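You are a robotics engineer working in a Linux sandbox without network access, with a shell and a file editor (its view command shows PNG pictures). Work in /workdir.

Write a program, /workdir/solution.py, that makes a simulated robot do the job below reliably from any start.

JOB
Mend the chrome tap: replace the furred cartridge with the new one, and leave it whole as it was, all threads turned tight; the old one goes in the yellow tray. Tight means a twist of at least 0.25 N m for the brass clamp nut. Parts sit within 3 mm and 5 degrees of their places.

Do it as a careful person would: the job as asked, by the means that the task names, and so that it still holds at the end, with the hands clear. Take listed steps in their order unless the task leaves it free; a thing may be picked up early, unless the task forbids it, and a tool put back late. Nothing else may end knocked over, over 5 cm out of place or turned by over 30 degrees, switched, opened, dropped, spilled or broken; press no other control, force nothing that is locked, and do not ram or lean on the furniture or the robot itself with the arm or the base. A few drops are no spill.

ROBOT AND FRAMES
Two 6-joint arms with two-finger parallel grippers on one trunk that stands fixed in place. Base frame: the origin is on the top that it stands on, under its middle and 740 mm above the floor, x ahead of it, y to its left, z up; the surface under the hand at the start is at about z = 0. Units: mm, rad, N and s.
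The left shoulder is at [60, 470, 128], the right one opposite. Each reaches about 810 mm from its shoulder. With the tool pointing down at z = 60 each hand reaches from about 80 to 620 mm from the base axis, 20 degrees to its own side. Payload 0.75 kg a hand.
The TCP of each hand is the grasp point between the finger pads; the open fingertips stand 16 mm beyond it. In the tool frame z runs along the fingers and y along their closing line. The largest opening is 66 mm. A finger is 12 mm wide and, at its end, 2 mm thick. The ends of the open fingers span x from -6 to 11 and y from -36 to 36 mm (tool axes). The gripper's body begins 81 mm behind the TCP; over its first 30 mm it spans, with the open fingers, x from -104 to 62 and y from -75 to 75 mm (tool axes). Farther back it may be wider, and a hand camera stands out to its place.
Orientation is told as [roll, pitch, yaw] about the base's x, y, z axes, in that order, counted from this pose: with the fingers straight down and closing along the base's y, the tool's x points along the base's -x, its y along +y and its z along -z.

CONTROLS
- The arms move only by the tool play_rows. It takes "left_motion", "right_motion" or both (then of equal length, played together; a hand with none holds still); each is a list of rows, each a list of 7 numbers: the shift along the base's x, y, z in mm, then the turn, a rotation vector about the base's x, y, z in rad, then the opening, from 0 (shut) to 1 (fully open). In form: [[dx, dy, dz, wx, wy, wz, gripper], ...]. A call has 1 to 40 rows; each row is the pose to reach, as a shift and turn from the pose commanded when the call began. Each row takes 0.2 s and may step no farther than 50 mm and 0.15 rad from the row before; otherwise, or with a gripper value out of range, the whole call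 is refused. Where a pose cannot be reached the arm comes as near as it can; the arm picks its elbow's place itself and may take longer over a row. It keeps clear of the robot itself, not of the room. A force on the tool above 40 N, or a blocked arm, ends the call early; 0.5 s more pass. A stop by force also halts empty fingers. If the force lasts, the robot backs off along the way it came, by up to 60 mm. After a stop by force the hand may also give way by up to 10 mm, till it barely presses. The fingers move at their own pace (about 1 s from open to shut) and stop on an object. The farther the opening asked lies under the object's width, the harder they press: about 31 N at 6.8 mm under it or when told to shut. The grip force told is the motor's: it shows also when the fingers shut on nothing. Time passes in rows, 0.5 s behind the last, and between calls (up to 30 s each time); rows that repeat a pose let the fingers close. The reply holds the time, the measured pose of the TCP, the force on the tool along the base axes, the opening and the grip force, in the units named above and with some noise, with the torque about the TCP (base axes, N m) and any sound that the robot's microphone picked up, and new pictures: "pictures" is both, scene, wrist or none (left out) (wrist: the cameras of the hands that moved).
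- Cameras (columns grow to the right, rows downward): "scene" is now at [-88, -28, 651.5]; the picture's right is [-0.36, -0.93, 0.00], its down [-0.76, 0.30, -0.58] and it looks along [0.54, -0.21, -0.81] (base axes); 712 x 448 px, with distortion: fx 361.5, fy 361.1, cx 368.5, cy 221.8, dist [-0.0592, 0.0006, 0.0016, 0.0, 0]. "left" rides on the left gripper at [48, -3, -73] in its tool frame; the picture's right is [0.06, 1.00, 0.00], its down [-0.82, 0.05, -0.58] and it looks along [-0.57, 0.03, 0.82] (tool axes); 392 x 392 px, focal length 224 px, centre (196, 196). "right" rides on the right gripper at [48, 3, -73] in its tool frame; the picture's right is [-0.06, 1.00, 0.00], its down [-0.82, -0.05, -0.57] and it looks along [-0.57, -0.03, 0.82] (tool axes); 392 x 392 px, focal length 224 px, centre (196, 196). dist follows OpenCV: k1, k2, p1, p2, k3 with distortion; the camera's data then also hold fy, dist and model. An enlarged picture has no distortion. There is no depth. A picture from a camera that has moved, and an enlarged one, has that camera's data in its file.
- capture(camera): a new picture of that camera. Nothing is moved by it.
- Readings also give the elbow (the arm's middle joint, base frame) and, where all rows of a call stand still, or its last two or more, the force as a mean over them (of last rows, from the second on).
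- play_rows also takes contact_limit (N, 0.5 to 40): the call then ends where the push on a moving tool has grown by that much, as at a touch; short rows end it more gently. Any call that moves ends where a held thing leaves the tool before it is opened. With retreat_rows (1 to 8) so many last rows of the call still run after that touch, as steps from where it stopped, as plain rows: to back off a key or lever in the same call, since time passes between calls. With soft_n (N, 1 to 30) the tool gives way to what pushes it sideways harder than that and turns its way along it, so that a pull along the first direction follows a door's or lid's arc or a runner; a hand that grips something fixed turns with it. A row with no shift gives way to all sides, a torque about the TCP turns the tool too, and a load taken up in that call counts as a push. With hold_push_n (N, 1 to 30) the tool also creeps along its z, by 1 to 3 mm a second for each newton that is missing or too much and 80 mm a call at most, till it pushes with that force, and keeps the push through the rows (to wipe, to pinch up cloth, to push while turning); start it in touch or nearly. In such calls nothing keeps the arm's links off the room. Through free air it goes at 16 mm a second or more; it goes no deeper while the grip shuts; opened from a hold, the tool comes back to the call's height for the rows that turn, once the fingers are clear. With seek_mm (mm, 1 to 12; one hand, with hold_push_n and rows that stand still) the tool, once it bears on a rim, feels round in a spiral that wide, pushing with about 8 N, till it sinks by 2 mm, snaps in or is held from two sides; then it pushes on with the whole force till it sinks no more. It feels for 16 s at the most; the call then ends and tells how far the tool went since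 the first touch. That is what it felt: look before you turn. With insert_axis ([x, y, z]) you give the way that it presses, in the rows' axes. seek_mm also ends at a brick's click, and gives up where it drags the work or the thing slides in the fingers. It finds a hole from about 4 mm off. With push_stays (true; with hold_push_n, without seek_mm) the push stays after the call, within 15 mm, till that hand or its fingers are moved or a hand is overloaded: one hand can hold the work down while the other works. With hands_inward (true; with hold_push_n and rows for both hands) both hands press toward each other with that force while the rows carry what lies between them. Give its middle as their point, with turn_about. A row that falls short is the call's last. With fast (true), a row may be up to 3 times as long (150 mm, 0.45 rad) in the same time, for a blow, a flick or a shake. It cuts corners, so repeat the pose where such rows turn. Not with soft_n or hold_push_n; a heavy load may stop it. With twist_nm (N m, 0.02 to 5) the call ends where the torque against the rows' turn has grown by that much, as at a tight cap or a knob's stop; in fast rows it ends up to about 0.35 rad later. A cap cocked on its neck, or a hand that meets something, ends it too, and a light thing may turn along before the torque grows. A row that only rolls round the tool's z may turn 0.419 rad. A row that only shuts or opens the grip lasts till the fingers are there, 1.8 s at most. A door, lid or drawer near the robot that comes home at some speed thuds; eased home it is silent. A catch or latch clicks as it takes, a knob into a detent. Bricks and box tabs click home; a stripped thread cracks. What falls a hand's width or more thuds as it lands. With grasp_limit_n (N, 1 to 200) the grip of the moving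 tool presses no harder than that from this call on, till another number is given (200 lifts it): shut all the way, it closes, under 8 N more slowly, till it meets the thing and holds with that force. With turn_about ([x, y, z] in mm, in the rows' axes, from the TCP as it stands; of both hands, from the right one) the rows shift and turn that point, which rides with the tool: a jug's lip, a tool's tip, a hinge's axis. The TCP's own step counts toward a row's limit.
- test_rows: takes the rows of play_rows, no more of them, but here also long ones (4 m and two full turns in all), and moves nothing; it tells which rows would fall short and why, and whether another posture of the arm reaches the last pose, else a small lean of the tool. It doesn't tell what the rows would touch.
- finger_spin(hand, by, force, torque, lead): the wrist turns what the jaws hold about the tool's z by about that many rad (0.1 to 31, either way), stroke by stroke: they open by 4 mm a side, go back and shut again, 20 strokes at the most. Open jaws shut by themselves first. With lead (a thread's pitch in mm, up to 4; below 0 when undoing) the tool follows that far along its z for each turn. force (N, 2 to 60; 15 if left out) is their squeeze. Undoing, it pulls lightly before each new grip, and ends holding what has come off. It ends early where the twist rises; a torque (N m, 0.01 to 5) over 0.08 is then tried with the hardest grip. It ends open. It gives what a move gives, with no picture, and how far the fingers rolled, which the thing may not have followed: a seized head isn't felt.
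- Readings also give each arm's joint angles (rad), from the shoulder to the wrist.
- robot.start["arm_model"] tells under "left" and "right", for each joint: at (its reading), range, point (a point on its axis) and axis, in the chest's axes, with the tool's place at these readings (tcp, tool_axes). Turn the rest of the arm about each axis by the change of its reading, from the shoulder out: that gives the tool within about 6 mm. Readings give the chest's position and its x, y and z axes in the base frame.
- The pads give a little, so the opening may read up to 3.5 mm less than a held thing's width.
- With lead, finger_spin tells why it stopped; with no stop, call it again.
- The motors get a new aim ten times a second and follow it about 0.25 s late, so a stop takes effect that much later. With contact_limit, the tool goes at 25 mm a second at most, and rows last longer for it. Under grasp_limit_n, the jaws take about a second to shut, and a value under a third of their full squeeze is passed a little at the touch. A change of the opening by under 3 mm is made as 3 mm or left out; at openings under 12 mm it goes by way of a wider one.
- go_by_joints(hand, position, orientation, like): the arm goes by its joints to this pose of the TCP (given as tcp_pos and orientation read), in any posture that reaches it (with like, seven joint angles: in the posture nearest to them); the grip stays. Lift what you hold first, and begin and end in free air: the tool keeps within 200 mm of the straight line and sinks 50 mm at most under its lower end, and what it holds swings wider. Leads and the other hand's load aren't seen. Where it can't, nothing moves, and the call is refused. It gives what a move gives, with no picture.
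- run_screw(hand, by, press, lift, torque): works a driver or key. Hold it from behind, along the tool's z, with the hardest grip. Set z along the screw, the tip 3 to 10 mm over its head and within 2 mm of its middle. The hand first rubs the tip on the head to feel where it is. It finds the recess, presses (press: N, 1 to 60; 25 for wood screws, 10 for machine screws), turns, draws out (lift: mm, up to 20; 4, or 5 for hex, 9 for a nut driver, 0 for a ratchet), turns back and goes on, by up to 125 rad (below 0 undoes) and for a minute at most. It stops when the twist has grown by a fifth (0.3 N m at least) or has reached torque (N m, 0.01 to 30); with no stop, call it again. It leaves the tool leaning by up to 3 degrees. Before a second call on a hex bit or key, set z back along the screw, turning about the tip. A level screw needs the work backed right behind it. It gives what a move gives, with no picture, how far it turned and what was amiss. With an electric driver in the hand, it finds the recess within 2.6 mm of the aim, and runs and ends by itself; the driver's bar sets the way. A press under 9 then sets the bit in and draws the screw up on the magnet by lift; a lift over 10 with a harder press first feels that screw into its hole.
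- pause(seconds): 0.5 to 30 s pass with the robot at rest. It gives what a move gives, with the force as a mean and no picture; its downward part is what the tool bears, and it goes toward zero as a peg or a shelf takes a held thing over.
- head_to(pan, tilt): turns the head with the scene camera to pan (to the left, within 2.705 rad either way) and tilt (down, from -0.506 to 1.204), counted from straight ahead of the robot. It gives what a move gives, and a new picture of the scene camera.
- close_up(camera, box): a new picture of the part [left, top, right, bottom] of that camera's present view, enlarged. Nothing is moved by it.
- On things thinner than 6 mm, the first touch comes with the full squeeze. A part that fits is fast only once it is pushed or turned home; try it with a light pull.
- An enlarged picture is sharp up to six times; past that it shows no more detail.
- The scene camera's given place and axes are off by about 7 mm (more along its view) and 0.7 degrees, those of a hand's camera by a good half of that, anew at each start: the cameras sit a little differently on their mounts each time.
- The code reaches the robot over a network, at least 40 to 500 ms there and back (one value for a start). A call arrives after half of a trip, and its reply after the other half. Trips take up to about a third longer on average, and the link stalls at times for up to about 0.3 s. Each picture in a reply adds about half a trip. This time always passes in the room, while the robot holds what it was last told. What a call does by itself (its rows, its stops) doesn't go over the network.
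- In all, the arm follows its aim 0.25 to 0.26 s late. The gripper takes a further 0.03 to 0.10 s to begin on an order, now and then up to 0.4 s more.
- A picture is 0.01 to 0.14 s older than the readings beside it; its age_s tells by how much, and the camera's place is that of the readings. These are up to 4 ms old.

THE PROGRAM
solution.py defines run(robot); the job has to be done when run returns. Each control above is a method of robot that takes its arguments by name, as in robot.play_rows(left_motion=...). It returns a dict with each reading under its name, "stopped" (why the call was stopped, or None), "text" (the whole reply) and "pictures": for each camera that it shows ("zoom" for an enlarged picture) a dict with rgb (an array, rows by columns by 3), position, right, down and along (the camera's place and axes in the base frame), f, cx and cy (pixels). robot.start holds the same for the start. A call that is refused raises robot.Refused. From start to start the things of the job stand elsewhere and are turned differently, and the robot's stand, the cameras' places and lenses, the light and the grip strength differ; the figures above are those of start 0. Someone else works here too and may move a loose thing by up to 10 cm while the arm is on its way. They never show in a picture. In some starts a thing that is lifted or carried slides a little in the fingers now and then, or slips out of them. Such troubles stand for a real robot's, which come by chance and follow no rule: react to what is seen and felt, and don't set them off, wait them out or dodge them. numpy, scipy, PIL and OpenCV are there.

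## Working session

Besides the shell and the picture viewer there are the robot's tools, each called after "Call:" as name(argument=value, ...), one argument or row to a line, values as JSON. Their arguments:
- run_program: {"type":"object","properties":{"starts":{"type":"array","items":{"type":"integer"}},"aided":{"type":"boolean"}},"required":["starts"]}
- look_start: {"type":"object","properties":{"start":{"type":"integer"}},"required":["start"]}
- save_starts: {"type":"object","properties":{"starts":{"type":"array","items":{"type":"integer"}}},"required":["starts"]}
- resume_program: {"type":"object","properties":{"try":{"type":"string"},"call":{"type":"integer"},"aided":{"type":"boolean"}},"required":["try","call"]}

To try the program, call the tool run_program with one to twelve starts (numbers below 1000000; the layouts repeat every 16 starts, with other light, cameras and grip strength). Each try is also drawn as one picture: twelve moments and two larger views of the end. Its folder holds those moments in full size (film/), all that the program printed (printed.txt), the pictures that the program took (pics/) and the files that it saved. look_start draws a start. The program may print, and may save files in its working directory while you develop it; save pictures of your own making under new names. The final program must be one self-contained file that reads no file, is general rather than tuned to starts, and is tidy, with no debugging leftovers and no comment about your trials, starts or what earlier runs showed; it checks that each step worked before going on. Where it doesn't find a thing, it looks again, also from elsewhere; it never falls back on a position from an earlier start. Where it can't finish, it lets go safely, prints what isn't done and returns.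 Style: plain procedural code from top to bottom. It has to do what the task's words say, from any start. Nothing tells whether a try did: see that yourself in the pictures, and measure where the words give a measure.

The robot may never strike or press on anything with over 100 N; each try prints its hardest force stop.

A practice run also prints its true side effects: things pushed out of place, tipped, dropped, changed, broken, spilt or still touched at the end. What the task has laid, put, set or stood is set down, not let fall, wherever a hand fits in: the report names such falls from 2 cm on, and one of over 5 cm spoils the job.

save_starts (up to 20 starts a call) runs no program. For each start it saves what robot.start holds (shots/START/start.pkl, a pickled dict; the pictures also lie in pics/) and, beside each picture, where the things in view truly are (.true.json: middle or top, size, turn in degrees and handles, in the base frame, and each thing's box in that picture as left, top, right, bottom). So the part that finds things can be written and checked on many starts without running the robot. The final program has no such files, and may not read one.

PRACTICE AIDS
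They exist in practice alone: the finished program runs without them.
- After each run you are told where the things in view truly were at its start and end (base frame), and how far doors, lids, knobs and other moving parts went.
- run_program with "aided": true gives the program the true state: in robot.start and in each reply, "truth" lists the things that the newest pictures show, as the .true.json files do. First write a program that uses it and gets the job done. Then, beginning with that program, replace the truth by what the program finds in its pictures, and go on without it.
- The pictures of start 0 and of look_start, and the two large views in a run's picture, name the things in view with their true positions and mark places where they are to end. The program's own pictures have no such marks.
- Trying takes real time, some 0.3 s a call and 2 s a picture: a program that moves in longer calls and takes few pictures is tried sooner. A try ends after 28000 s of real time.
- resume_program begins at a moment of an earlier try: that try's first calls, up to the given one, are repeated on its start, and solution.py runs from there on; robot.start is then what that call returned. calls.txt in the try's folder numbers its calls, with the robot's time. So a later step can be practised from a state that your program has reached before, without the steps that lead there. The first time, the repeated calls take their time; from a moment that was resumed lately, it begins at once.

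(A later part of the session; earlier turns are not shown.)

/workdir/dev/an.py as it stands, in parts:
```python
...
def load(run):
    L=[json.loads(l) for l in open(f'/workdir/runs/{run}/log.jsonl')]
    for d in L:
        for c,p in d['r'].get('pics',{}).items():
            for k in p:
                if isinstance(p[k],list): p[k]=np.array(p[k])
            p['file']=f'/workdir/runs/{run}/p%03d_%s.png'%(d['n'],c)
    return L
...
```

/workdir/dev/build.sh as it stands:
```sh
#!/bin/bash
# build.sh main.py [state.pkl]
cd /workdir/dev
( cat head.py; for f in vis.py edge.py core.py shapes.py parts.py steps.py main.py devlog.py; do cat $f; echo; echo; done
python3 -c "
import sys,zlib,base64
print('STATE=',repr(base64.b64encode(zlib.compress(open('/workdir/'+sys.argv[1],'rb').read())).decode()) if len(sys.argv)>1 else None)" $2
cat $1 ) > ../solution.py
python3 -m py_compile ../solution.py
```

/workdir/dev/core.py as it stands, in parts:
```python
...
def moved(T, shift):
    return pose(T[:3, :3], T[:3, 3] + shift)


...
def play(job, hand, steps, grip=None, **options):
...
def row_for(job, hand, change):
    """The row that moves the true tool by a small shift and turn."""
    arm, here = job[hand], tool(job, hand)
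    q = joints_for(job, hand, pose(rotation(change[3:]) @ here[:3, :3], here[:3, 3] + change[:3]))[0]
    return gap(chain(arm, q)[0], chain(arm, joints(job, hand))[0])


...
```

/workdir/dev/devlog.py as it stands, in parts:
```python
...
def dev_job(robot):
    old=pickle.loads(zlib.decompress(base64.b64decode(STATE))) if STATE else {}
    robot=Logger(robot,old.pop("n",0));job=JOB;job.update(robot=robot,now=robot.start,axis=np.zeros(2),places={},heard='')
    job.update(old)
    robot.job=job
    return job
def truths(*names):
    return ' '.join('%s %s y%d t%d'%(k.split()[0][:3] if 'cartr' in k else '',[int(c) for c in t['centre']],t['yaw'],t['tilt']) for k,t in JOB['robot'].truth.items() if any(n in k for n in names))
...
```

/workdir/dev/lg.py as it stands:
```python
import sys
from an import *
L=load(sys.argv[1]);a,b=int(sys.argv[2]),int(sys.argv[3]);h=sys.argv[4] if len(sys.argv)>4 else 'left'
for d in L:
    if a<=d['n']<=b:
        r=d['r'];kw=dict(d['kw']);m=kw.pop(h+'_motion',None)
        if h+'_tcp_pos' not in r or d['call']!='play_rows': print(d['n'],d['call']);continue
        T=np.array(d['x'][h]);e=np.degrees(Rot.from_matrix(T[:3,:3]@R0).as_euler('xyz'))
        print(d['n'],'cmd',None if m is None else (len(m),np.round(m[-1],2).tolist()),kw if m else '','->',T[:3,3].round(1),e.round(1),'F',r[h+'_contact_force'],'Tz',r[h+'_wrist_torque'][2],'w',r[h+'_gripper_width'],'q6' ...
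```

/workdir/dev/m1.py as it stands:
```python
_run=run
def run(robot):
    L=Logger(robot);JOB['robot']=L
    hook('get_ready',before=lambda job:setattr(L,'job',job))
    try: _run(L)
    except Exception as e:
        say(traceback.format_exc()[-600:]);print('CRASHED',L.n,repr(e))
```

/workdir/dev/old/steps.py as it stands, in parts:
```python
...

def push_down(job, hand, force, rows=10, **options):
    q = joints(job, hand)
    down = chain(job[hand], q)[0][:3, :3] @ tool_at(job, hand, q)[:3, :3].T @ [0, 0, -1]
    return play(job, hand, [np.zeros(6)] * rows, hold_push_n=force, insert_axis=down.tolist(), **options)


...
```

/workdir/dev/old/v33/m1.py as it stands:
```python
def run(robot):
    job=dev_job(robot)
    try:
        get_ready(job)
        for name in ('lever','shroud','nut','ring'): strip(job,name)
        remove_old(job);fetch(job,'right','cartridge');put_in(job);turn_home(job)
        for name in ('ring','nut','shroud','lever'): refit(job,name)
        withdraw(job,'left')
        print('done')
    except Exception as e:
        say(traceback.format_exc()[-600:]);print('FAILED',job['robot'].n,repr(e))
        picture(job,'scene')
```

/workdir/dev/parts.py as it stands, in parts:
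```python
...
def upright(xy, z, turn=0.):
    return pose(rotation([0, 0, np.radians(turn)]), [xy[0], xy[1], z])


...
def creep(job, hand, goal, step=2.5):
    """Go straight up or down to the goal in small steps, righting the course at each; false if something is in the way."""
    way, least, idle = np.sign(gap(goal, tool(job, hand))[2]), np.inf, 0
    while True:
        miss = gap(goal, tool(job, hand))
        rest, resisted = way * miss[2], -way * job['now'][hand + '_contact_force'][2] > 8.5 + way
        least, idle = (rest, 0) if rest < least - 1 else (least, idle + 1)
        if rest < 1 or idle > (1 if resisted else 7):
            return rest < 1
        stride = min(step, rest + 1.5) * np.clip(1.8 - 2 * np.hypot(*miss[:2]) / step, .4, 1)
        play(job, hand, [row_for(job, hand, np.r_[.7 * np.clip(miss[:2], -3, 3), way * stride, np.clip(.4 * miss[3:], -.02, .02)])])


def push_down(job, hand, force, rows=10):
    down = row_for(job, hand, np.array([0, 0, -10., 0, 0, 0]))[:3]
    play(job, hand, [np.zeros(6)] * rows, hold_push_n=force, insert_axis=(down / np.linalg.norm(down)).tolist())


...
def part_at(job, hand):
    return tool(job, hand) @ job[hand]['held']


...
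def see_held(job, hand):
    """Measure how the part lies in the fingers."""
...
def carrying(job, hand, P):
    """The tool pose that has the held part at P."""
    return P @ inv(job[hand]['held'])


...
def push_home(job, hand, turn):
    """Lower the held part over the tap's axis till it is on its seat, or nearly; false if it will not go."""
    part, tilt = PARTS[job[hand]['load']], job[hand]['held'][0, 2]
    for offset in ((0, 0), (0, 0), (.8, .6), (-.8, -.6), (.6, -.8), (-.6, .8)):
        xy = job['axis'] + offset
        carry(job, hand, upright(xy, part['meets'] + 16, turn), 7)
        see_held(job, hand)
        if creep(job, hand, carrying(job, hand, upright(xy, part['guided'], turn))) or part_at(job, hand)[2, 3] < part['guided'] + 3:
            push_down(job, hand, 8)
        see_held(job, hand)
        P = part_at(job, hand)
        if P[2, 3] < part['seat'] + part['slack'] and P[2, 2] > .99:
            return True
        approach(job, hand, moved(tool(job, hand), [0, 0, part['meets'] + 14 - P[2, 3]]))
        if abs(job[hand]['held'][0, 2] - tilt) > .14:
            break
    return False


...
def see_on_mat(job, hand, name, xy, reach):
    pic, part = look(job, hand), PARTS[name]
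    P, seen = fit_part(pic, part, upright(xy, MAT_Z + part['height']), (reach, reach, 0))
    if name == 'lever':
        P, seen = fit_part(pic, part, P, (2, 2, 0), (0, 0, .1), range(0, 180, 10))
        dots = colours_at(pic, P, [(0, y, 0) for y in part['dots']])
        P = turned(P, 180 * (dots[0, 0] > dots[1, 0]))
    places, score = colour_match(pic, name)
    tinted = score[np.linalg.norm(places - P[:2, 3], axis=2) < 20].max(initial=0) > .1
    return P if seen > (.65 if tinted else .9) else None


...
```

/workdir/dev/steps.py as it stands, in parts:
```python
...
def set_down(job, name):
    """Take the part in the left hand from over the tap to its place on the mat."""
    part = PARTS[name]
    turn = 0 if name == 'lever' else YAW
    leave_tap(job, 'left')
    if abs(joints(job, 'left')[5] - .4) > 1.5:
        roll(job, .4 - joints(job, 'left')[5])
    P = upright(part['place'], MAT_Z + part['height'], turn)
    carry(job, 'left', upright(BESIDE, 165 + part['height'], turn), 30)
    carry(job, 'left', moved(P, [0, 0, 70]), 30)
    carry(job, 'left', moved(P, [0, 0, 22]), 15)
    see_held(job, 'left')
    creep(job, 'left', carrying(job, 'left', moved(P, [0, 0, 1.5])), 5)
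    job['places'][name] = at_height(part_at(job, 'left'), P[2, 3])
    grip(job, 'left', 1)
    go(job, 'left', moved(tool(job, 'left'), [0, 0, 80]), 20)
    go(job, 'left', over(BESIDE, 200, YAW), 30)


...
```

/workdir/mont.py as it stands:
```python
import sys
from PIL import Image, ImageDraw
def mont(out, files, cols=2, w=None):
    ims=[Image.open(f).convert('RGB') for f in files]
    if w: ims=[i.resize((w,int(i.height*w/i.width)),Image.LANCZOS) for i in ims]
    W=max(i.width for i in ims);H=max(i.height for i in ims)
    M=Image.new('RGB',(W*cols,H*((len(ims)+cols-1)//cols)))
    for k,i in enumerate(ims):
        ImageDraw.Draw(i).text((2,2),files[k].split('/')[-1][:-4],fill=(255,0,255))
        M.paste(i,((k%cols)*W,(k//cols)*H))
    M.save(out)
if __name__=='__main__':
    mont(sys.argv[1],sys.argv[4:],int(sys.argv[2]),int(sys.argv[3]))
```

```bash
cd /workdir/dev; cat > t46.py <<'EOF'
from lab import *
import sys,glob,re
for run in sorted(sum([glob.glob('/workdir/runs/%s_start*'%a) for a in sys.argv[1:]],[])):
    sts=sorted(glob.glob(run+'/state_*.pkl'),key=lambda f:int(re.findall(r'_(\d+)\.pkl',f)[0]))
    ax=pickle.load(open(sts[-1],'rb'))['axis']
    ls=open(run+'/dev.txt').read().split('== put_in')[1].split('== turn_home')[0].split('\n')
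    out=[]
    for i,l in enumerate(ls):
        if 'creep' in l:
            f=[m for m in ls[i:] if 'fit cartridge' in m][0]
            p,lean=[np.array(x.split(),float) for x in re.findall(r'\[([^\]]*)\]',f)[:2]]
            foot=p[:2]-np.radians(lean)*61*(1 if 'False' in l else .5)
            out.append('%s %s'%('BLOCK' if 'False' in l else 'in',(foot-ax).round(1)))
    print(run[-12:],ax.round(1),*out)
EOF
python3 t46.py 033 035
```

```text
/033_start11 [ 0.7 -0.3] in [-0.2 -0.8]
/033_start15 [ 0.7 -0.4] BLOCK [-0.2 -0.3] in [-0.5 -0.4]
s/033_start6 [ 0.4 -0.2] in [1.2 0.6]
s/033_start8 [ 0.8 -0.5] in [-0.   0.2]
035_start100 [ 0.9 -0.1] in [-0.1 -0.5]
035_start101 [ 0.9 -0.3] BLOCK [0.1 0.6] BLOCK [-0.   0.4] BLOCK [0.8 1.8] in [-0.8  0. ]
035_start102 [0.8 0. ] in [ 0.4 -0.3]
035_start103 [ 0.5 -0.7] in [-0.1 -0. ]
035_start104 [0.7 0.1] BLOCK [-0.3  0.3] in [-0.5 -0.6]
035_start105 [ 0.5 -0.3] BLOCK [-0.3 -0.3] BLOCK [-0.4  0.3] in [0.5 0.4]
035_start106 [ 0.8 -0.4] in [-0.4 -0.1]
035_start107 [1.  0.1] in [0.2 0.1]
035_start108 [0.9 0.1] in [-0.1 -0.1]
035_start109 [ 0.6 -0.1] in [-0.1 -0.2]
035_start110 [ 0.8 -0.3] BLOCK [-0.   0.4] BLOCK [ 0.3 -0.2] BLOCK [0.1 1.1] in [-0.8 -0.4]
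035_start111 [0.8 0.1] in [0.8 0.8]
```

```bash
cd /workdir/dev; cat > e18.py <<'EOF'
def run(robot):
    job=dev_job(robot)
    hand='right'
    see_held(job,hand);print(part_at(job,hand)[:3,3].round(1),job[hand]['held'][:3,2].round(3),truths('new','body'))
    down = row_for(job, hand, np.array([0, 0, -10., 0, 0, 0]))[:3]
    r=play(job, hand, [np.zeros(6)] * 3, hold_push_n=8, seek_mm=3, insert_axis=(down / np.linalg.norm(down)).tolist())
    print([l for l in r['text'].split('\n') if not l.startswith(('left_','right_','chest','head'))])
    see_held(job,hand);print(part_at(job,hand)[:3,3].round(1),job[hand]['held'][:3,2].round(3),truths('new','body'))
EOF
ls ../runs/035_start110/state_29* ../runs/035_start101/state_27*; ./build.sh e18.py runs/035_start110/state_292.pkl
```

```text
../runs/035_start101/state_276.pkl
../runs/035_start110/state_292.pkl
```

Call:
resume_program(
  try="035_start110",
  call=308,
  aided=true,
)

```text
start 110: the program ran to its end; ended at 381 s after 5 calls; force stops 0; side effects: tp new is still touched; picture: runs/036_start110/film.png
truly, at the start (base frame, mm): new cartridge middle [390.0, -106.0, 49.0], turned -72.0 degrees; chrome shroud middle [390.0, 40.0, 120.0], turned -90.0 degrees; chrome tap lever middle [357.0, 40.0, 152.0], turned -90.0 degrees; yellow tray top [250.0, -175.0, 13.0], turned -90.0 degrees; yellow tray middle [250.0, -175.0, 24.0], turned -90.0 degrees; mixer tap body middle [344.0, 40.0, 62.0], turned -90.0 degrees; green work shorts middle [111.0, 795.0, 33.0], its own corners (two of the hem, then the upper outer ends) [[59.0, 803.0, 1.0], [64.0, 686.0, 1.0], [172.0, 672.0, 3.0], [199.0, 821.0, 3.0]], the middle of its top edge [128.0, 716.0, 1.0], 18% lying open; plumbing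 job board middle [350.0, 40.0, 14.0], turned -90.0 degrees; tap leaflet middle [620.0, 40.0, 133.0], turned -90.0 degrees
truly, at the end (base frame, mm): new cartridge middle [390.0, 42.0, 122.0], turned -64.0 degrees; red thrust ring middle [424.0, 186.0, 14.0], turned -79.0 degrees; brass clamp nut middle [342.0, 188.0, 23.0], turned -117.0 degrees; chrome shroud middle [389.0, 276.0, 28.0], turned -88.0 degrees; chrome tap lever middle [263.0, 276.0, 22.0], turned -90.0 degrees; furred cartridge middle [248.0, -187.0, 26.0], turned 20.0 degrees; yellow tray top [250.0, -175.0, 13.0], turned -90.0 degrees; mixer tap body middle [343.0, 41.0, 62.0], turned -90.0 degrees; plumbing job board middle [350.0, 40.0, 14.0], turned -90.0 degrees; tap leaflet middle [620.0, 40.0, 133.0], turned -90.0 degrees; yellow tray middle [250.0, -175.0, 24.0], turned -90.0 degrees
[  0.8  -0.  175.8] [-0.477 -0.002 -0.879] new [389, 42, 149] y-63 t0  [342, 41, 62] y-90 t0
['clock: 380.2', "right joints allow a turn about the tool's z of: [2.967, -2.967]", 'the right tool went since the first touch: [0.1, -1.0, -26.8]', 'stopped in row 3 (right hand): it sank and bears again, or is held from two sides; the commanded pose is now the measured one']
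[  1.1  -0.8 148.1] [-0.513  0.006 -0.858] new [390, 42, 122] y-64 t1  [343, 41, 62] y-90 t0
```

```bash
cd /workdir/dev; ./build.sh e18.py runs/035_start101/state_276.pkl
```

```text
(no output)
```

Call:
resume_program(
  try="035_start101",
  call=353,
  aided=true,
)

```text
start 101: the program ran to its end; ended at 479 s after 5 calls; force stops 0; side effects: tp new is still touched; picture: runs/037_start101/film.png
truly, at the start (base frame, mm): new cartridge middle [370.0, -169.0, 49.0], turned -136.0 degrees; chrome shroud middle [290.0, -10.0, 120.0], turned -90.0 degrees; chrome tap lever middle [257.0, -10.0, 152.0], turned -90.0 degrees; yellow tray top [150.0, -225.0, 13.0], turned -90.0 degrees; yellow tray middle [150.0, -225.0, 24.0], turned -90.0 degrees; mixer tap body middle [244.0, -10.0, 62.0], turned -90.0 degrees; plumbing job board middle [250.0, -10.0, 14.0], turned -90.0 degrees; tap leaflet middle [520.0, -10.0, 133.0], turned -90.0 degrees
truly, at the end (base frame, mm): new cartridge middle [290.0, -7.0, 122.0], turned -116.0 degrees; red thrust ring middle [325.0, 136.0, 14.0], turned -52.0 degrees; brass clamp nut middle [240.0, 139.0, 23.0], turned -113.0 degrees; chrome shroud middle [290.0, 226.0, 28.0], turned -90.0 degrees; chrome tap lever middle [159.0, 225.0, 22.0], turned -89.0 degrees; furred cartridge middle [154.0, -229.0, 26.0], turned 19.0 degrees; yellow tray top [150.0, -225.0, 13.0], turned -90.0 degrees; mixer tap body middle [243.0, -8.0, 62.0], turned -90.0 degrees; plumbing job board middle [250.0, -10.0, 14.0], turned -90.0 degrees; tap leaflet middle [520.0, -10.0, 133.0], turned -90.0 degrees; yellow tray middle [150.0, -225.0, 24.0], turned -90.0 degrees
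[  1.8   1.4 178.5] [-0.502 -0.002 -0.865] new [290, -6, 152] y-116 t1  [243, -8, 62] y-90 t0
['clock: 476.8', "right joints allow a turn about the tool's z of: [2.967, -2.967]", 'the right tool went since the first touch: [-0.9, -0.8, -27.1]', 'stopped in row 3 (right hand): it sank and bears again, or is held from two sides; the commanded pose is now the measured one']
[  1.2   0.7 149. ] [-0.526 -0.001 -0.85 ] new [290, -7, 122] y-116 t3  [243, -8, 62] y-90 t0
```

```bash
cd /workdir/dev; ./build.sh e18.py runs/035_start105/state_291.pkl
```

```text
(no output)
```

Call:
resume_program(
  try="035_start105",
  call=312,
  aided=true,
)

```text
start 105: the program ran to its end; ended at 473 s after 5 calls; force stops 0; side effects: tp new is still touched; picture: runs/038_start105/film.png
truly, at the start (base frame, mm): new cartridge middle [377.0, -180.0, 49.0], turned -136.0 degrees; chrome shroud middle [390.0, 40.0, 120.0], turned -90.0 degrees; chrome tap lever middle [357.0, 40.0, 152.0], turned -90.0 degrees; yellow tray top [250.0, -175.0, 13.0], turned -90.0 degrees; yellow tray middle [250.0, -175.0, 24.0], turned -90.0 degrees; green work shorts middle [111.0, 795.0, 33.0], its own corners (two of the hem, then the upper outer ends) [[59.0, 803.0, 1.0], [64.0, 686.0, 1.0], [172.0, 672.0, 3.0], [199.0, 821.0, 3.0]], the middle of its top edge [128.0, 716.0, 1.0], 18% lying open; mixer tap body middle [344.0, 40.0, 62.0], turned -90.0 degrees; plumbing job board middle [350.0, 40.0, 14.0], turned -90.0 degrees
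truly, at the end (base frame, mm): new cartridge middle [390.0, 43.0, 129.0], turned -123.0 degrees; red thrust ring middle [425.0, 187.0, 14.0], turned -81.0 degrees; brass clamp nut middle [341.0, 189.0, 23.0], turned -115.0 degrees; chrome shroud middle [390.0, 277.0, 28.0], turned -90.0 degrees; chrome tap lever middle [259.0, 274.0, 22.0], turned -87.0 degrees; furred cartridge middle [261.0, -185.0, 26.0], turned 17.0 degrees; yellow tray top [250.0, -175.0, 13.0], turned -90.0 degrees; mixer tap body middle [342.0, 42.0, 62.0], turned -90.0 degrees; plumbing job board middle [350.0, 40.0, 14.0], turned -90.0 degrees; tap leaflet middle [620.0, 40.0, 133.0], turned -90.0 degrees; yellow tray middle [250.0, -175.0, 24.0], turned -90.0 degrees
[  0.9  -0.1 175.4] [-0.483  0.001 -0.875] new [389, 43, 148] y-123 t2  [342, 41, 62] y-90 t0
['clock: 470.7', "right joints allow a turn about the tool's z of: [2.967, -2.967]", 'the right tool went since the first touch: [0.1, -0.7, -19.2]', 'stopped in row 3 (right hand): it sank and bears again, or is held from two sides; the commanded pose is now the measured one']
[  2.5   1.  156. ] [-0.526 -0.007 -0.85 ] new [390, 43, 129] y-123 t4  [342, 42, 62] y-90 t0
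```

```bash
cd /workdir/dev; python3 lg.py 035_start106 553 561 | cut -c1-220; python3 - <<'EOF'
from an import *
for run,n in (('035_start106',558),('035_start101',660)):
    L=load(run)
    for d in L:
        if n-4<=d['n']<=n: print(d['n'],d['r'].get('clock'),d['r'].get('left_grasp_force'),[l for l in d['r']['text'].split('\n') if not l.startswith(('left_','right_','chest','head','clock'))][:4] if d['n']==n else '')
EOF
```

```text
553 cmd (2, [1.19, 0.8, -11.5, -0.0, -0.0, 0.0, 1.0]) {} -> [-93.6 233.5  28.8] [ -0.    0.1 -33.3] F [0.4, -1.2, 4.0] Tz -0.01 w 65.5 q6 0.082 
554 cmd (1, [0.0, 0.0, 0.0, 0.0, 0.0, 0.0, 0.0]) {} -> [-93.5 233.7  28.6] [ -0.2   0.1 -33.2] F [0.8, -1.1, 6.8] Tz 0.02 w 47.0 q6 0.079 
555 cmd (5, [2.96, -2.57, 60.62, -0.02, -0.02, 0.0, 0.0]) {} -> [-92.7 232.9  79.3] [ -0.2   0.3 -33. ] F [0.8, -0.3, -8.5] Tz 0.0 w 47.0 q6 0.084 
556 pause
557 close_up
558 cmd (6, [66.15, -126.68, 92.34, 0.01, 0.01, -0.04, 0.0]) {} -> [-48.5 150.8 142.9] [ -0.1   0.2 -34.9] F [-0.2, -0.2, -0.8] Tz 0.0 w 0.0 q6 0.138 stopped in row 5 (left hand): the held thing left the tool; 
559 cmd (4, [0.77, -0.94, 27.22, -0.01, -0.01, 0.0, 0.0]) {} -> [-48.5 150.5 161.5] [  0.    0.8 -34.9] F [1.6, -0.7, -4.9] Tz 0.01 w 0.0 q6 0.138 
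560 cmd (3, [-0.04, 0.22, 14.23, -0.01, -0.01, 0.0, 0.0]) {} -> [-48.3 150.1 176. ] [ -0.1   0.1 -34.9] F [0.2, -1.3, -5.2] Tz 0.01 w 0.0 q6 0.138 
561 cmd (2, [-0.3, 0.67, 13.98, 0.0, 0.0, 0.0, 0.0]) {} -> [-48.6 150.6 189.7] [ -0.1   0.1 -34.9] F [2.0, -1.4, -5.7] Tz 0.02 w 0.0 q6 0.136 
554 669.9 32.9 
555 671.5 32.8 
556 672.6 32.8 
557 None None 
558 675.1 24.8 ["left joints allow a turn about the tool's z of: [3.142, -2.793]", 'stopped in row 5 (left hand): the held thing left the tool; the commanded pose is now the measured one']
656 873.3 32.6 
657 875.2 32.3 
658 876.4 32.7 
659 None None 
660 879.4 25.4 ["left joints allow a turn about the tool's z of: [3.491, -2.618]", 'stopped in row 5 (left hand): the held thing left the tool; the commanded pose is now the measured one']
```

```bash
cd /workdir/dev; awk '$1>=205 && $1<=232' ../runs/035_start103/dev.txt | cut -c1-150; python3 lg.py 035_start103 221 229 | cut -c1-170; awk '$1>=180 && $1<=195' ../runs/035_start106/dev.txt | cut -c1-150;  python3 lg.py 035_start106 186 195 | cut -c1-170
```

```text
207 grip ring p [  2.2  -3.2 134.9] o [  0.   -0.1 -35.1] F [13.6, -17.0, 2.2] Tz 0.02 w 30.0 q6 0.32
211   creep True 4 calls, miss [ 0.1  0.1 -1.6] Fz -6.1
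215   fit ring (10, 2, 10) [  0.4  -3.8 181.2] lean [-0.8  0.3] yaw -35 seen 0.94 | T  [390, 38, 176] y-51 t0
215   held [4.1 0.1 5. ] yaw -35.2
215 == set_down ring
221   fit ring (10, 2, 10) [ 33.9 146.5  37.6] lean [ 0.4 -0.5] yaw -35 seen 0.99 | T  [424, 187, 33] y-51 t1
221   held [4.2 0.  4.6] yaw -35.2
227   creep False 6 calls, miss [-0.3  0.1 -1.2] Fz 18.8
230 == remove_old
232   spots tray [[-152.0, -224.0]]
232   fit tray (35, 35, 0) [-144.9 -210.6   39. ] lean [ 0. -0.] yaw -0 seen 0.89 | T  [250, -175, 24] y-90 t0
221 close_up
222 cmd (1, [0.83, -1.0, -4.97, -0.0, -0.0, 0.0, 0.0]) {} -> [ 37.4 144.   36.3] [ -0.5   1.2 -35.2] F [-1.7, 1.2, 3.3] Tz 0.01 w 30.0 q6 0.054 
223 cmd (1, [0.82, -0.92, -4.96, -0.0, -0.01, 0.0, 0.0]) {} -> [ 39.7 142.2  31.9] [ -0.5   0.4 -35.1] F [1.3, -1.5, 3.8] Tz -0.08 w 30.0 q6 0.054 
224 cmd (1, [-0.79, 0.26, -4.98, -0.0, -0.0, 0.0, 0.0]) {} -> [ 38.9 142.7  27. ] [ -0.5   0.4 -35.1] F [1.3, -1.1, 3.5] Tz -0.07 w 30.0 q6 0.054 
225 cmd (1, [-0.26, -0.09, -4.38, -0.0, -0.0, 0.0, 0.0]) {} -> [ 38.9 142.5  25.4] [ -0.6   0.4 -34.7] F [2.0, 0.7, 10.0] Tz 0.0 w 30.0 q6 0.059 
226 cmd (1, [-0.25, 0.11, -2.77, -0.0, -0.0, -0.0, 0.0]) {} -> [ 38.9 142.4  25.3] [ -0.7   0.1 -34.8] F [2.2, -1.2, 15.8] Tz 0.02 w 30.0 q6 0.059 
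227 cmd (1, [-0.26, 0.13, -2.67, 0.0, 0.0, -0.0, 0.0]) {} -> [ 38.8 142.5  25.3] [ -0.7  -0.  -34.8] F [-0.8, 1.6, 18.8] Tz 0.01 w 30.0 q6 0.059 
228 cmd (1, [0.0, 0.0, 0.0, 0.0, 0.0, 0.0, 1.0]) {} -> [ 29.5 129.5  25.7] [ -1.   -0.6 -35.6] F [-2.8, -4.1, 18.6] Tz 0.18 w 65.1 q6 0.075 
229 cmd (4, [0.6, -1.22, 95.22, -0.02, -0.02, -0.01, 1.0]) {} -> [ 38.9 143.7  96.8] [ -0.7   0.6 -34.8] F [1.2, -1.0, -5.6] Tz 0.05 w 65.9 q6 0.059 
181 roll -2.18 p [-25.2  37.3 229.2] o [ -0.7  -0.7 -26.8] F [-9.6, 12.2, -8.8] Tz 0.02 w 39.8 q6 0.41
186   fit nut (10, 2, 10) [-50.5 152.7  54.3] lean [-2.5  1.5] yaw -34 seen 0.99 | T  [340, 192, 40] y-109 t3
186   held [ 5.2  0.1 -4.8] yaw -34.5
193   creep False 7 calls, miss [-0.2 -0.1 -1.5] Fz 24.2
186 close_up
187 cmd (1, [0.21, -1.8, -3.75, 0.01, 0.02, -0.0, 0.0]) {} -> [-48.3 150.5  42. ] [  0.3   0.7 -34.8] F [-5.9, 6.3, 0.0] Tz -0.03 w 39.8 q6 0.145 
188 cmd (1, [1.7, -2.08, -2.0, 0.0, 0.01, -0.0, 0.0]) {} -> [-47.4 148.5  40.1] [  0.2   1.3 -34.8] F [-7.1, 6.4, -0.6] Tz -0.07 w 39.8 q6 0.143 
189 cmd (1, [1.02, -1.04, -4.88, 0.0, 0.01, -0.0, 0.0]) {} -> [-47.2 148.4  35.1] [  0.3   1.9 -35.1] F [-7.3, 7.9, 3.2] Tz -0.02 w 39.8 q6 0.138 
190 cmd (1, [0.9, -0.98, -4.08, -0.0, 0.0, 0.0, 0.0]) {} -> [-46.6 147.8  34.3] [  0.3   2.  -35.3] F [-8.1, 8.5, 7.2] Tz -0.11 w 39.8 q6 0.134 
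191 cmd (1, [0.46, -0.55, -3.27, -0.0, 0.0, 0.0, 0.0]) {} -> [-46.1 147.3  34. ] [  0.2   2.  -35.4] F [-12.6, 11.5, 14.6] Tz -0.02 w 40.1 q6 0.133 
192 cmd (1, [0.13, -0.19, -3.0, 0.0, 0.0, 0.0, 0.0]) {} -> [-45.8 147.1  34. ] [  0.3   2.1 -35.2] F [-13.8, 13.8, 19.0] Tz -0.03 w 39.8 q6 0.136 
193 cmd (1, [-0.07, -0.07, -2.98, -0.0, 0.0, 0.0, 0.0]) {} -> [-45.7 147.1  34. ] [  0.2   2.1 -35.1] F [-14.2, 14.6, 24.2] Tz -0.06 w 39.8 q6 0.136 
194 cmd (1, [0.0, 0.0, 0.0, 0.0, 0.0, 0.0, 1.0]) {} -> [-39.8 152.2  26.2] [  0.3   2.4 -35.4] F [-4.0, 9.9, 11.3] Tz -0.23 w 65.0 q6 0.112 
195 cmd (4, [2.23, -2.47, 93.26, -0.02, -0.02, 0.0, 1.0]) {} -> [-39.6 141.6 106.2] [ -0.1   1.7 -34.9] F [0.9, -1.0, -5.2] Tz -0.01 w 66.0 q6 0.134 
```

```bash
cd /workdir; python3 mont.py pics/a.png 4 300 runs/035_start107/p515_zoom.png runs/035_start107/p518_zoom.png runs/035_start106/p577_zoom.png runs/035_start106/p584_zoom.png
```

```text
(no output)
```

View /workdir/pics/a.png

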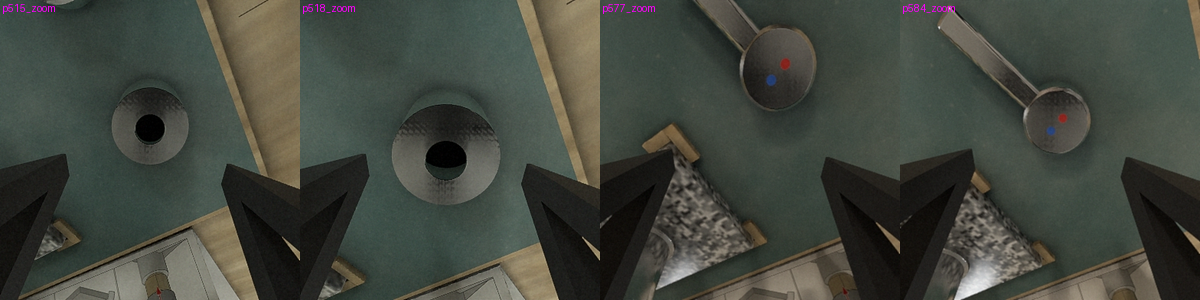

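```bash
cd /workdir/dev; python3 - <<'EOF'
s=open('parts.py').read()
s=s.replace("""        if rest < 1 or idle > (1 if resisted else 7):
            return rest < 1
""","""        if rest < (4 if resisted else 1) or idle > (1 if resisted else 7):
            return rest < 4
""")
s=s.replace("""def push_down(job, hand, force, rows=10):
    down = row_for(job, hand, np.array([0, 0, -10., 0, 0, 0]))[:3]
    play(job, hand, [np.zeros(6)] * rows, hold_push_n=force, insert_axis=(down / np.linalg.norm(down)).tolist())
""","""def push_down(job, hand, force, rows=10, **options):
    down = row_for(job, hand, np.array([0, 0, -10., 0, 0, 0]))[:3]
    play(job, hand, [np.zeros(6)] * rows, hold_push_n=force, insert_axis=(down / np.linalg.norm(down)).tolist(), **options)
""")
s=s.replace("""        if creep(job, hand, carrying(job, hand, upright(xy, part['guided'], turn))) or part_at(job, hand)[2, 3] < part['guided'] + 3:
            push_down(job, hand, 8)
        see_held(job, hand)
        P = part_at(job, hand)
""","""        if creep(job, hand, carrying(job, hand, upright(xy, part['guided'], turn))):
            push_down(job, hand, 8)
        elif feel:
            push_down(job, hand, 8, 3, seek_mm=3)
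        see_held(job, hand)
        if part['seat'] + part['slack'] < part_at(job, hand)[2, 3] < part['guided'] - 3:
            creep(job, hand, carrying(job, hand, upright(job['axis'], part['seat'] + part['slack'] - 3, turn)))
            see_held(job, hand)
        P = part_at(job, hand)
""")
s=s.replace("""    for offset in ((0, 0), (0, 0), (.8, .6), (-.8, -.6), (.6, -.8), (-.6, .8)):
""","""    for offset, feel in (((0, 0), True), ((-.7, -.6), False), ((.6, -.7), True), ((-.6, .7), False), ((.7, .6), True), ((0, 0), False)):
""")
s=s.replace("""    return P if seen > (.65 if tinted else .9) else None
""","""    expected = np.linalg.norm(P[:2, 3] - xy) < 2
    return P if seen > (.9 if not tinted else .45 if expected else .65) else None
""")
open('parts.py','w').write(s)
s=open('steps.py').read()
s=s.replace("moved(P, [0, 0, 1.5])), 5)","moved(P, [0, 0, 2])), 5)")
open('steps.py','w').write(s)
EOF
./build.sh m1.py
```

```text
(no output)
```

Call:
run_program(
  starts=[112,113,114,115,116,117,118,119,120,121,122,123],
  aided=true,
)

```text
start 112: the program ran to its end; ended at 837 s after 589 calls; force stops 0; side effects: none; picture: runs/039_start112/film.png
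truly, at the start (base frame, mm): new cartridge middle [375.0, -184.0, 49.0], turned 121.0 degrees; chrome shroud middle [290.0, 40.0, 120.0], turned -90.0 degrees; chrome tap lever middle [257.0, 40.0, 152.0], turned -90.0 degrees; yellow tray top [150.0, -175.0, 13.0], turned -90.0 degrees; mixer tap body middle [244.0, 40.0, 62.0], turned -90.0 degrees; plumbing job board middle [250.0, 40.0, 14.0], turned -90.0 degrees; yellow tray middle [150.0, -175.0, 24.0], turned -90.0 degrees; tap leaflet middle [520.0, 40.0, 133.0], turned -90.0 degrees
truly, at the end (base frame, mm): new cartridge middle [289.0, 41.0, 118.0], turned 89.0 degrees; chrome shroud middle [289.0, 41.0, 120.0], turned -89.0 degrees; chrome tap lever middle [256.0, 42.0, 152.0], turned -92.0 degrees; furred cartridge middle [166.0, -180.0, 26.0], turned 20.0 degrees; yellow tray top [150.0, -175.0, 13.0], turned -90.0 degrees; yellow tray middle [150.0, -175.0, 24.0], turned -90.0 degrees; mixer tap body middle [243.0, 41.0, 62.0], turned -90.0 degrees; plumbing job board middle [250.0, 40.0, 14.0], turned -90.0 degrees; tap leaflet middle [520.0, 40.0, 133.0], turned -90.0 degrees
The tap has its new cartridge and is whole again; the old one is in the tray.

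start 113: the program ran to its end; ended at 770 s after 594 calls; force stops 0; side effects: none; picture: runs/039_start113/film.png
truly, at the start (base frame, mm): new cartridge middle [405.0, -91.0, 49.0], turned 173.0 degrees; chrome shroud middle [390.0, 40.0, 120.0], turned -90.0 degrees; chrome tap lever middle [357.0, 40.0, 152.0], turned -90.0 degrees; yellow tray top [250.0, -175.0, 13.0], turned -90.0 degrees; yellow tray middle [250.0, -175.0, 24.0], turned -90.0 degrees; mixer tap body middle [344.0, 40.0, 62.0], turned -90.0 degrees; plumbing job board middle [350.0, 40.0, 14.0], turned -90.0 degrees; tap leaflet middle [624.0, 48.0, 133.0], turned -90.0 degrees
truly, at the end (base frame, mm): new cartridge middle [389.0, 41.0, 118.0], turned -90.0 degrees; chrome shroud middle [389.0, 41.0, 120.0], turned -89.0 degrees; chrome tap lever middle [356.0, 42.0, 152.0], turned -92.0 degrees; furred cartridge middle [253.0, -183.0, 26.0], turned 21.0 degrees; yellow tray top [250.0, -175.0, 13.0], turned -90.0 degrees; yellow tray middle [250.0, -175.0, 24.0], turned -90.0 degrees; mixer tap body middle [342.0, 42.0, 62.0], turned -90.0 degrees; plumbing job board middle [350.0, 40.0, 14.0], turned -90.0 degrees; tap leaflet middle [624.0, 48.0, 133.0], turned -90.0 degrees
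The tap has its new cartridge and is whole again; the old one is in the tray.

start 114: the program ran to its end; ended at 675 s after 586 calls; force stops 0; side effects: none; picture: runs/039_start114/film.png
truly, at the start (base frame, mm): new cartridge middle [485.0, -90.0, 49.0], turned -7.0 degrees; chrome shroud middle [390.0, 40.0, 120.0], turned -90.0 degrees; chrome tap lever middle [357.0, 40.0, 152.0], turned -90.0 degrees; yellow tray top [250.0, -175.0, 13.0], turned -90.0 degrees; yellow tray middle [250.0, -175.0, 24.0], turned -90.0 degrees; mixer tap body middle [344.0, 40.0, 62.0], turned -90.0 degrees; plumbing job board middle [350.0, 40.0, 14.0], turned -90.0 degrees; tap leaflet middle [620.0, 40.0, 133.0], turned -90.0 degrees
truly, at the end (base frame, mm): chrome shroud middle [389.0, 42.0, 120.0], turned -91.0 degrees; chrome tap lever middle [356.0, 42.0, 152.0], turned -90.0 degrees; furred cartridge middle [255.0, -183.0, 26.0], turned 19.0 degrees; yellow tray top [250.0, -175.0, 13.0], turned -90.0 degrees; yellow tray middle [250.0, -175.0, 24.0], turned -90.0 degrees; mixer tap body middle [343.0, 42.0, 62.0], turned -90.0 degrees; plumbing job board middle [350.0, 40.0, 14.0], turned -90.0 degrees; tap leaflet middle [620.0, 40.0, 133.0], turned -90.0 degrees
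The tap has its new cartridge and is whole again; the old one is in the tray.

start 115: the program ran to its end; ended at 275 s after 200 calls; force stops 0; side effects: none; picture: runs/039_start115/film.png
truly, at the start (base frame, mm): new cartridge middle [335.0, -122.0, 49.0], turned -19.0 degrees; chrome shroud middle [390.0, 40.0, 120.0], turned -90.0 degrees; chrome tap lever middle [357.0, 40.0, 152.0], turned -90.0 degrees; yellow tray top [250.0, -175.0, 13.0], turned -90.0 degrees; yellow tray middle [250.0, -175.0, 24.0], turned -90.0 degrees; mixer tap body middle [344.0, 40.0, 62.0], turned -90.0 degrees; plumbing job board middle [350.0, 40.0, 14.0], turned -90.0 degrees; tap leaflet middle [620.0, 40.0, 133.0], turned -90.0 degrees
truly, at the end (base frame, mm): new cartridge middle [335.0, -122.0, 49.0], turned -19.0 degrees; brass clamp nut middle [390.0, 40.0, 119.0], turned -90.0 degrees; chrome shroud middle [297.0, 274.0, 28.0], turned -79.0 degrees; chrome tap lever middle [264.0, 271.0, 60.0], turned -84.0 degrees; furred cartridge middle [390.0, 40.0, 118.0], turned -90.0 degrees; yellow tray top [250.0, -175.0, 13.0], turned -90.0 degrees; yellow tray middle [250.0, -175.0, 24.0], turned -90.0 degrees; mixer tap body middle [344.0, 40.0, 62.0], turned -90.0 degrees; plumbing job board middle [350.0, 40.0, 14.0], turned -90.0 degrees; tap leaflet middle [620.0, 40.0, 133.0], turned -90.0 degrees
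Stopped: the shroud does not come off. Not done: take the shroud off; take the nut off; take the ring off; lay the old cartridge in the tray; put the new cartridge in; put the ring back; put the nut back; put the shroud back; put the lever back.

start 116: the program ran to its end; ended at 772 s after 575 calls; force stops 0; side effects: none; picture: runs/039_start116/film.png
truly, at the start (base frame, mm): new cartridge middle [456.0, -102.0, 49.0], turned -109.0 degrees; chrome shroud middle [390.0, 40.0, 120.0], turned -90.0 degrees; chrome tap lever middle [357.0, 40.0, 152.0], turned -90.0 degrees; yellow tray top [250.0, -175.0, 13.0], turned -90.0 degrees; yellow tray middle [250.0, -175.0, 24.0], turned -90.0 degrees; mixer tap body middle [344.0, 40.0, 62.0], turned -90.0 degrees; plumbing job board middle [350.0, 40.0, 14.0], turned -90.0 degrees; tap leaflet middle [620.0, 40.0, 133.0], turned -90.0 degrees
truly, at the end (base frame, mm): chrome shroud middle [389.0, 41.0, 120.0], turned -90.0 degrees; chrome tap lever middle [356.0, 41.0, 152.0], turned -90.0 degrees; furred cartridge middle [261.0, -180.0, 26.0], turned 20.0 degrees; yellow tray top [250.0, -175.0, 13.0], turned -90.0 degrees; yellow tray middle [250.0, -175.0, 24.0], turned -90.0 degrees; mixer tap body middle [342.0, 41.0, 62.0], turned -90.0 degrees; plumbing job board middle [350.0, 40.0, 14.0], turned -90.0 degrees; tap leaflet middle [620.0, 40.0, 133.0], turned -90.0 degrees
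The tap has its new cartridge and is whole again; the old one is in the tray.

start 117: the program ran to its end; ended at 690 s after 582 calls; force stops 0; side effects: none; picture: runs/039_start117/film.png
truly, at the start (base frame, mm): new cartridge middle [370.0, -169.0, 49.0], turned -136.0 degrees; chrome shroud middle [290.0, -10.0, 120.0], turned -90.0 degrees; chrome tap lever middle [257.0, -10.0, 152.0], turned -90.0 degrees; yellow tray top [150.0, -225.0, 13.0], turned -90.0 degrees; mixer tap body middle [244.0, -10.0, 62.0], turned -90.0 degrees; yellow tray middle [150.0, -225.0, 24.0], turned -90.0 degrees; plumbing job board middle [250.0, -10.0, 14.0], turned -90.0 degrees; tap leaflet middle [520.0, -10.0, 133.0], turned -90.0 degrees
truly, at the end (base frame, mm): chrome shroud middle [289.0, -9.0, 120.0], turned -90.0 degrees; chrome tap lever middle [256.0, -8.0, 152.0], turned -91.0 degrees; furred cartridge middle [149.0, -239.0, 26.0], turned -160.0 degrees; yellow tray top [150.0, -225.0, 13.0], turned -90.0 degrees; yellow tray middle [150.0, -225.0, 24.0], turned -90.0 degrees; mixer tap body middle [243.0, -9.0, 62.0], turned -90.0 degrees; plumbing job board middle [250.0, -10.0, 14.0], turned -90.0 degrees; tap leaflet middle [520.0, -10.0, 133.0], turned -90.0 degrees
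The tap has its new cartridge and is whole again; the old one is in the tray.

start 118: the program ran to its end; ended at 756 s after 600 calls; force stops 0; side effects: none; picture: runs/039_start118/film.png
truly, at the start (base frame, mm): new cartridge middle [453.0, -109.0, 49.0], turned -140.0 degrees; chrome shroud middle [390.0, 40.0, 120.0], turned -90.0 degrees; chrome tap lever middle [357.0, 40.0, 152.0], turned -90.0 degrees; yellow tray top [250.0, -175.0, 13.0], turned -90.0 degrees; yellow tray middle [250.0, -175.0, 24.0], turned -90.0 degrees; mixer tap body middle [344.0, 40.0, 62.0], turned -90.0 degrees; plumbing job board middle [350.0, 40.0, 14.0], turned -90.0 degrees; tap leaflet middle [620.0, 40.0, 133.0], turned -90.0 degrees
truly, at the end (base frame, mm): chrome shroud middle [389.0, 41.0, 120.0], turned -90.0 degrees; chrome tap lever middle [356.0, 42.0, 152.0], turned -91.0 degrees; furred cartridge middle [252.0, -183.0, 26.0], turned 19.0 degrees; yellow tray top [250.0, -175.0, 13.0], turned -90.0 degrees; yellow tray middle [250.0, -175.0, 24.0], turned -90.0 degrees; mixer tap body middle [343.0, 41.0, 62.0], turned -90.0 degrees; plumbing job board middle [350.0, 40.0, 14.0], turned -90.0 degrees; tap leaflet middle [620.0, 40.0, 133.0], turned -90.0 degrees
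The tap has its new cartridge and is whole again; the old one is in the tray.

start 119: the program ran to its end; ended at 774 s after 601 calls; force stops 0; side effects: none; picture: runs/039_start119/film.png
truly, at the start (base frame, mm): new cartridge middle [358.0, -104.0, 49.0], turned -118.0 degrees; chrome shroud middle [390.0, 40.0, 120.0], turned -90.0 degrees; chrome tap lever middle [357.0, 40.0, 152.0], turned -90.0 degrees; yellow tray top [250.0, -175.0, 13.0], turned -90.0 degrees; yellow tray middle [250.0, -175.0, 24.0], turned -90.0 degrees; mixer tap body middle [344.0, 40.0, 62.0], turned -90.0 degrees; plumbing job board middle [350.0, 40.0, 14.0], turned -90.0 degrees; tap leaflet middle [620.0, 40.0, 133.0], turned -90.0 degrees
truly, at the end (base frame, mm): new cartridge middle [390.0, 41.0, 118.0], turned -91.0 degrees; chrome shroud middle [389.0, 41.0, 120.0], turned -90.0 degrees; chrome tap lever middle [356.0, 42.0, 152.0], turned -91.0 degrees; furred cartridge middle [255.0, -181.0, 26.0], turned 17.0 degrees; yellow tray top [250.0, -175.0, 13.0], turned -90.0 degrees; yellow tray middle [250.0, -175.0, 24.0], turned -90.0 degrees; mixer tap body middle [343.0, 41.0, 62.0], turned -90.0 degrees; plumbing job board middle [350.0, 40.0, 14.0], turned -90.0 degrees; tap leaflet middle [620.0, 40.0, 133.0], turned -90.0 degrees
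The tap has its new cartridge and is whole again; the old one is in the tray.

start 120: the program ran to its end; ended at 735 s after 609 calls; force stops 0; side effects: none; picture: runs/039_start120/film.png
truly, at the start (base frame, mm): new cartridge middle [364.0, -189.0, 49.0], turned -81.0 degrees; chrome shroud middle [390.0, 40.0, 120.0], turned -90.0 degrees; chrome tap lever middle [357.0, 40.0, 152.0], turned -90.0 degrees; yellow tray top [250.0, -175.0, 13.0], turned -90.0 degrees; yellow tray middle [250.0, -175.0, 24.0], turned -90.0 degrees; mixer tap body middle [344.0, 40.0, 62.0], turned -90.0 degrees; plumbing job board middle [350.0, 40.0, 14.0], turned -90.0 degrees; tap leaflet middle [625.0, 46.0, 133.0], turned -90.0 degrees
truly, at the end (base frame, mm): chrome shroud middle [389.0, 41.0, 120.0], turned -89.0 degrees; chrome tap lever middle [356.0, 41.0, 152.0], turned -90.0 degrees; furred cartridge middle [253.0, -183.0, 26.0], turned 21.0 degrees; yellow tray top [250.0, -175.0, 13.0], turned -90.0 degrees; yellow tray middle [250.0, -175.0, 24.0], turned -90.0 degrees; mixer tap body middle [343.0, 41.0, 62.0], turned -90.0 degrees; plumbing job board middle [350.0, 40.0, 14.0], turned -90.0 degrees
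The tap has its new cartridge and is whole again; the old one is in the tray.

start 121: the program ran to its end; ended at 773 s after 585 calls; force stops 0; side effects: none; picture: runs/039_start121/film.png
truly, at the start (base frame, mm): new cartridge middle [377.0, -180.0, 49.0], turned -136.0 degrees; chrome shroud middle [390.0, 40.0, 120.0], turned -90.0 degrees; chrome tap lever middle [357.0, 40.0, 152.0], turned -90.0 degrees; yellow tray top [250.0, -175.0, 13.0], turned -90.0 degrees; yellow tray middle [250.0, -175.0, 24.0], turned -90.0 degrees; mixer tap body middle [344.0, 40.0, 62.0], turned -90.0 degrees; plumbing job board middle [350.0, 40.0, 14.0], turned -90.0 degrees; tap leaflet middle [620.0, 40.0, 133.0], turned -90.0 degrees
truly, at the end (base frame, mm): new cartridge middle [389.0, 42.0, 118.0], turned -90.0 degrees; chrome shroud middle [389.0, 41.0, 120.0], turned -90.0 degrees; chrome tap lever middle [356.0, 42.0, 152.0], turned -90.0 degrees; furred cartridge middle [254.0, -185.0, 26.0], turned 20.0 degrees; yellow tray top [250.0, -175.0, 13.0], turned -90.0 degrees; yellow tray middle [250.0, -175.0, 24.0], turned -90.0 degrees; mixer tap body middle [343.0, 42.0, 62.0], turned -90.0 degrees; plumbing job board middle [350.0, 40.0, 14.0], turned -90.0 degrees; tap leaflet middle [620.0, 40.0, 133.0], turned -90.0 degrees
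The tap has its new cartridge and is whole again; the old one is in the tray.

start 122: the program ran to its end; ended at 853 s after 584 calls; force stops 0; side effects: none; picture: runs/039_start122/film.png
truly, at the start (base frame, mm): new cartridge middle [364.0, -102.0, 49.0], turned 15.0 degrees; chrome shroud middle [390.0, 40.0, 120.0], turned -90.0 degrees; chrome tap lever middle [357.0, 40.0, 152.0], turned -90.0 degrees; yellow tray top [250.0, -175.0, 13.0], turned -90.0 degrees; yellow tray middle [250.0, -175.0, 24.0], turned -90.0 degrees; mixer tap body middle [344.0, 40.0, 62.0], turned -90.0 degrees; plumbing job board middle [350.0, 40.0, 14.0], turned -90.0 degrees; tap leaflet middle [620.0, 40.0, 133.0], turned -90.0 degrees
truly, at the end (base frame, mm): new cartridge middle [389.0, 41.0, 118.0], turned 89.0 degrees; chrome shroud middle [389.0, 41.0, 120.0], turned -89.0 degrees; chrome tap lever middle [356.0, 42.0, 152.0], turned -91.0 degrees; furred cartridge middle [251.0, -183.0, 25.0], turned -7.0 degrees; yellow tray top [250.0, -175.0, 13.0], turned -90.0 degrees; yellow tray middle [250.0, -175.0, 24.0], turned -90.0 degrees; mixer tap body middle [343.0, 41.0, 62.0], turned -90.0 degrees; plumbing job board middle [350.0, 40.0, 14.0], turned -90.0 degrees; tap leaflet middle [620.0, 40.0, 133.0], turned -90.0 degrees
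The tap has its new cartridge and is whole again; the old one is in the tray.

start 123: the program ran to its end; ended at 731 s after 620 calls; force stops 0; side effects: none; picture: runs/039_start123/film.png
truly, at the start (base frame, mm): new cartridge middle [486.0, -128.0, 49.0], turned -165.0 degrees; chrome shroud middle [390.0, 40.0, 120.0], turned -90.0 degrees; chrome tap lever middle [357.0, 40.0, 152.0], turned -90.0 degrees; yellow tray top [250.0, -175.0, 13.0], turned -90.0 degrees; yellow tray middle [250.0, -175.0, 24.0], turned -90.0 degrees; mixer tap body middle [344.0, 40.0, 62.0], turned -90.0 degrees; plumbing job board middle [350.0, 40.0, 14.0], turned -90.0 degrees; tap leaflet middle [620.0, 40.0, 133.0], turned -90.0 degrees
truly, at the end (base frame, mm): chrome shroud middle [390.0, 41.0, 120.0], turned -89.0 degrees; chrome tap lever middle [357.0, 40.0, 152.0], turned -89.0 degrees; furred cartridge middle [253.0, -181.0, 26.0], turned 21.0 degrees; yellow tray top [250.0, -175.0, 13.0], turned -90.0 degrees; yellow tray middle [250.0, -175.0, 24.0], turned -90.0 degrees; mixer tap body middle [344.0, 41.0, 62.0], turned -90.0 degrees; plumbing job board middle [350.0, 40.0, 14.0], turned -90.0 degrees; tap leaflet middle [620.0, 40.0, 133.0], turned -90.0 degrees
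The tap has its new cartridge and is whole again; the old one is in the tray.
```

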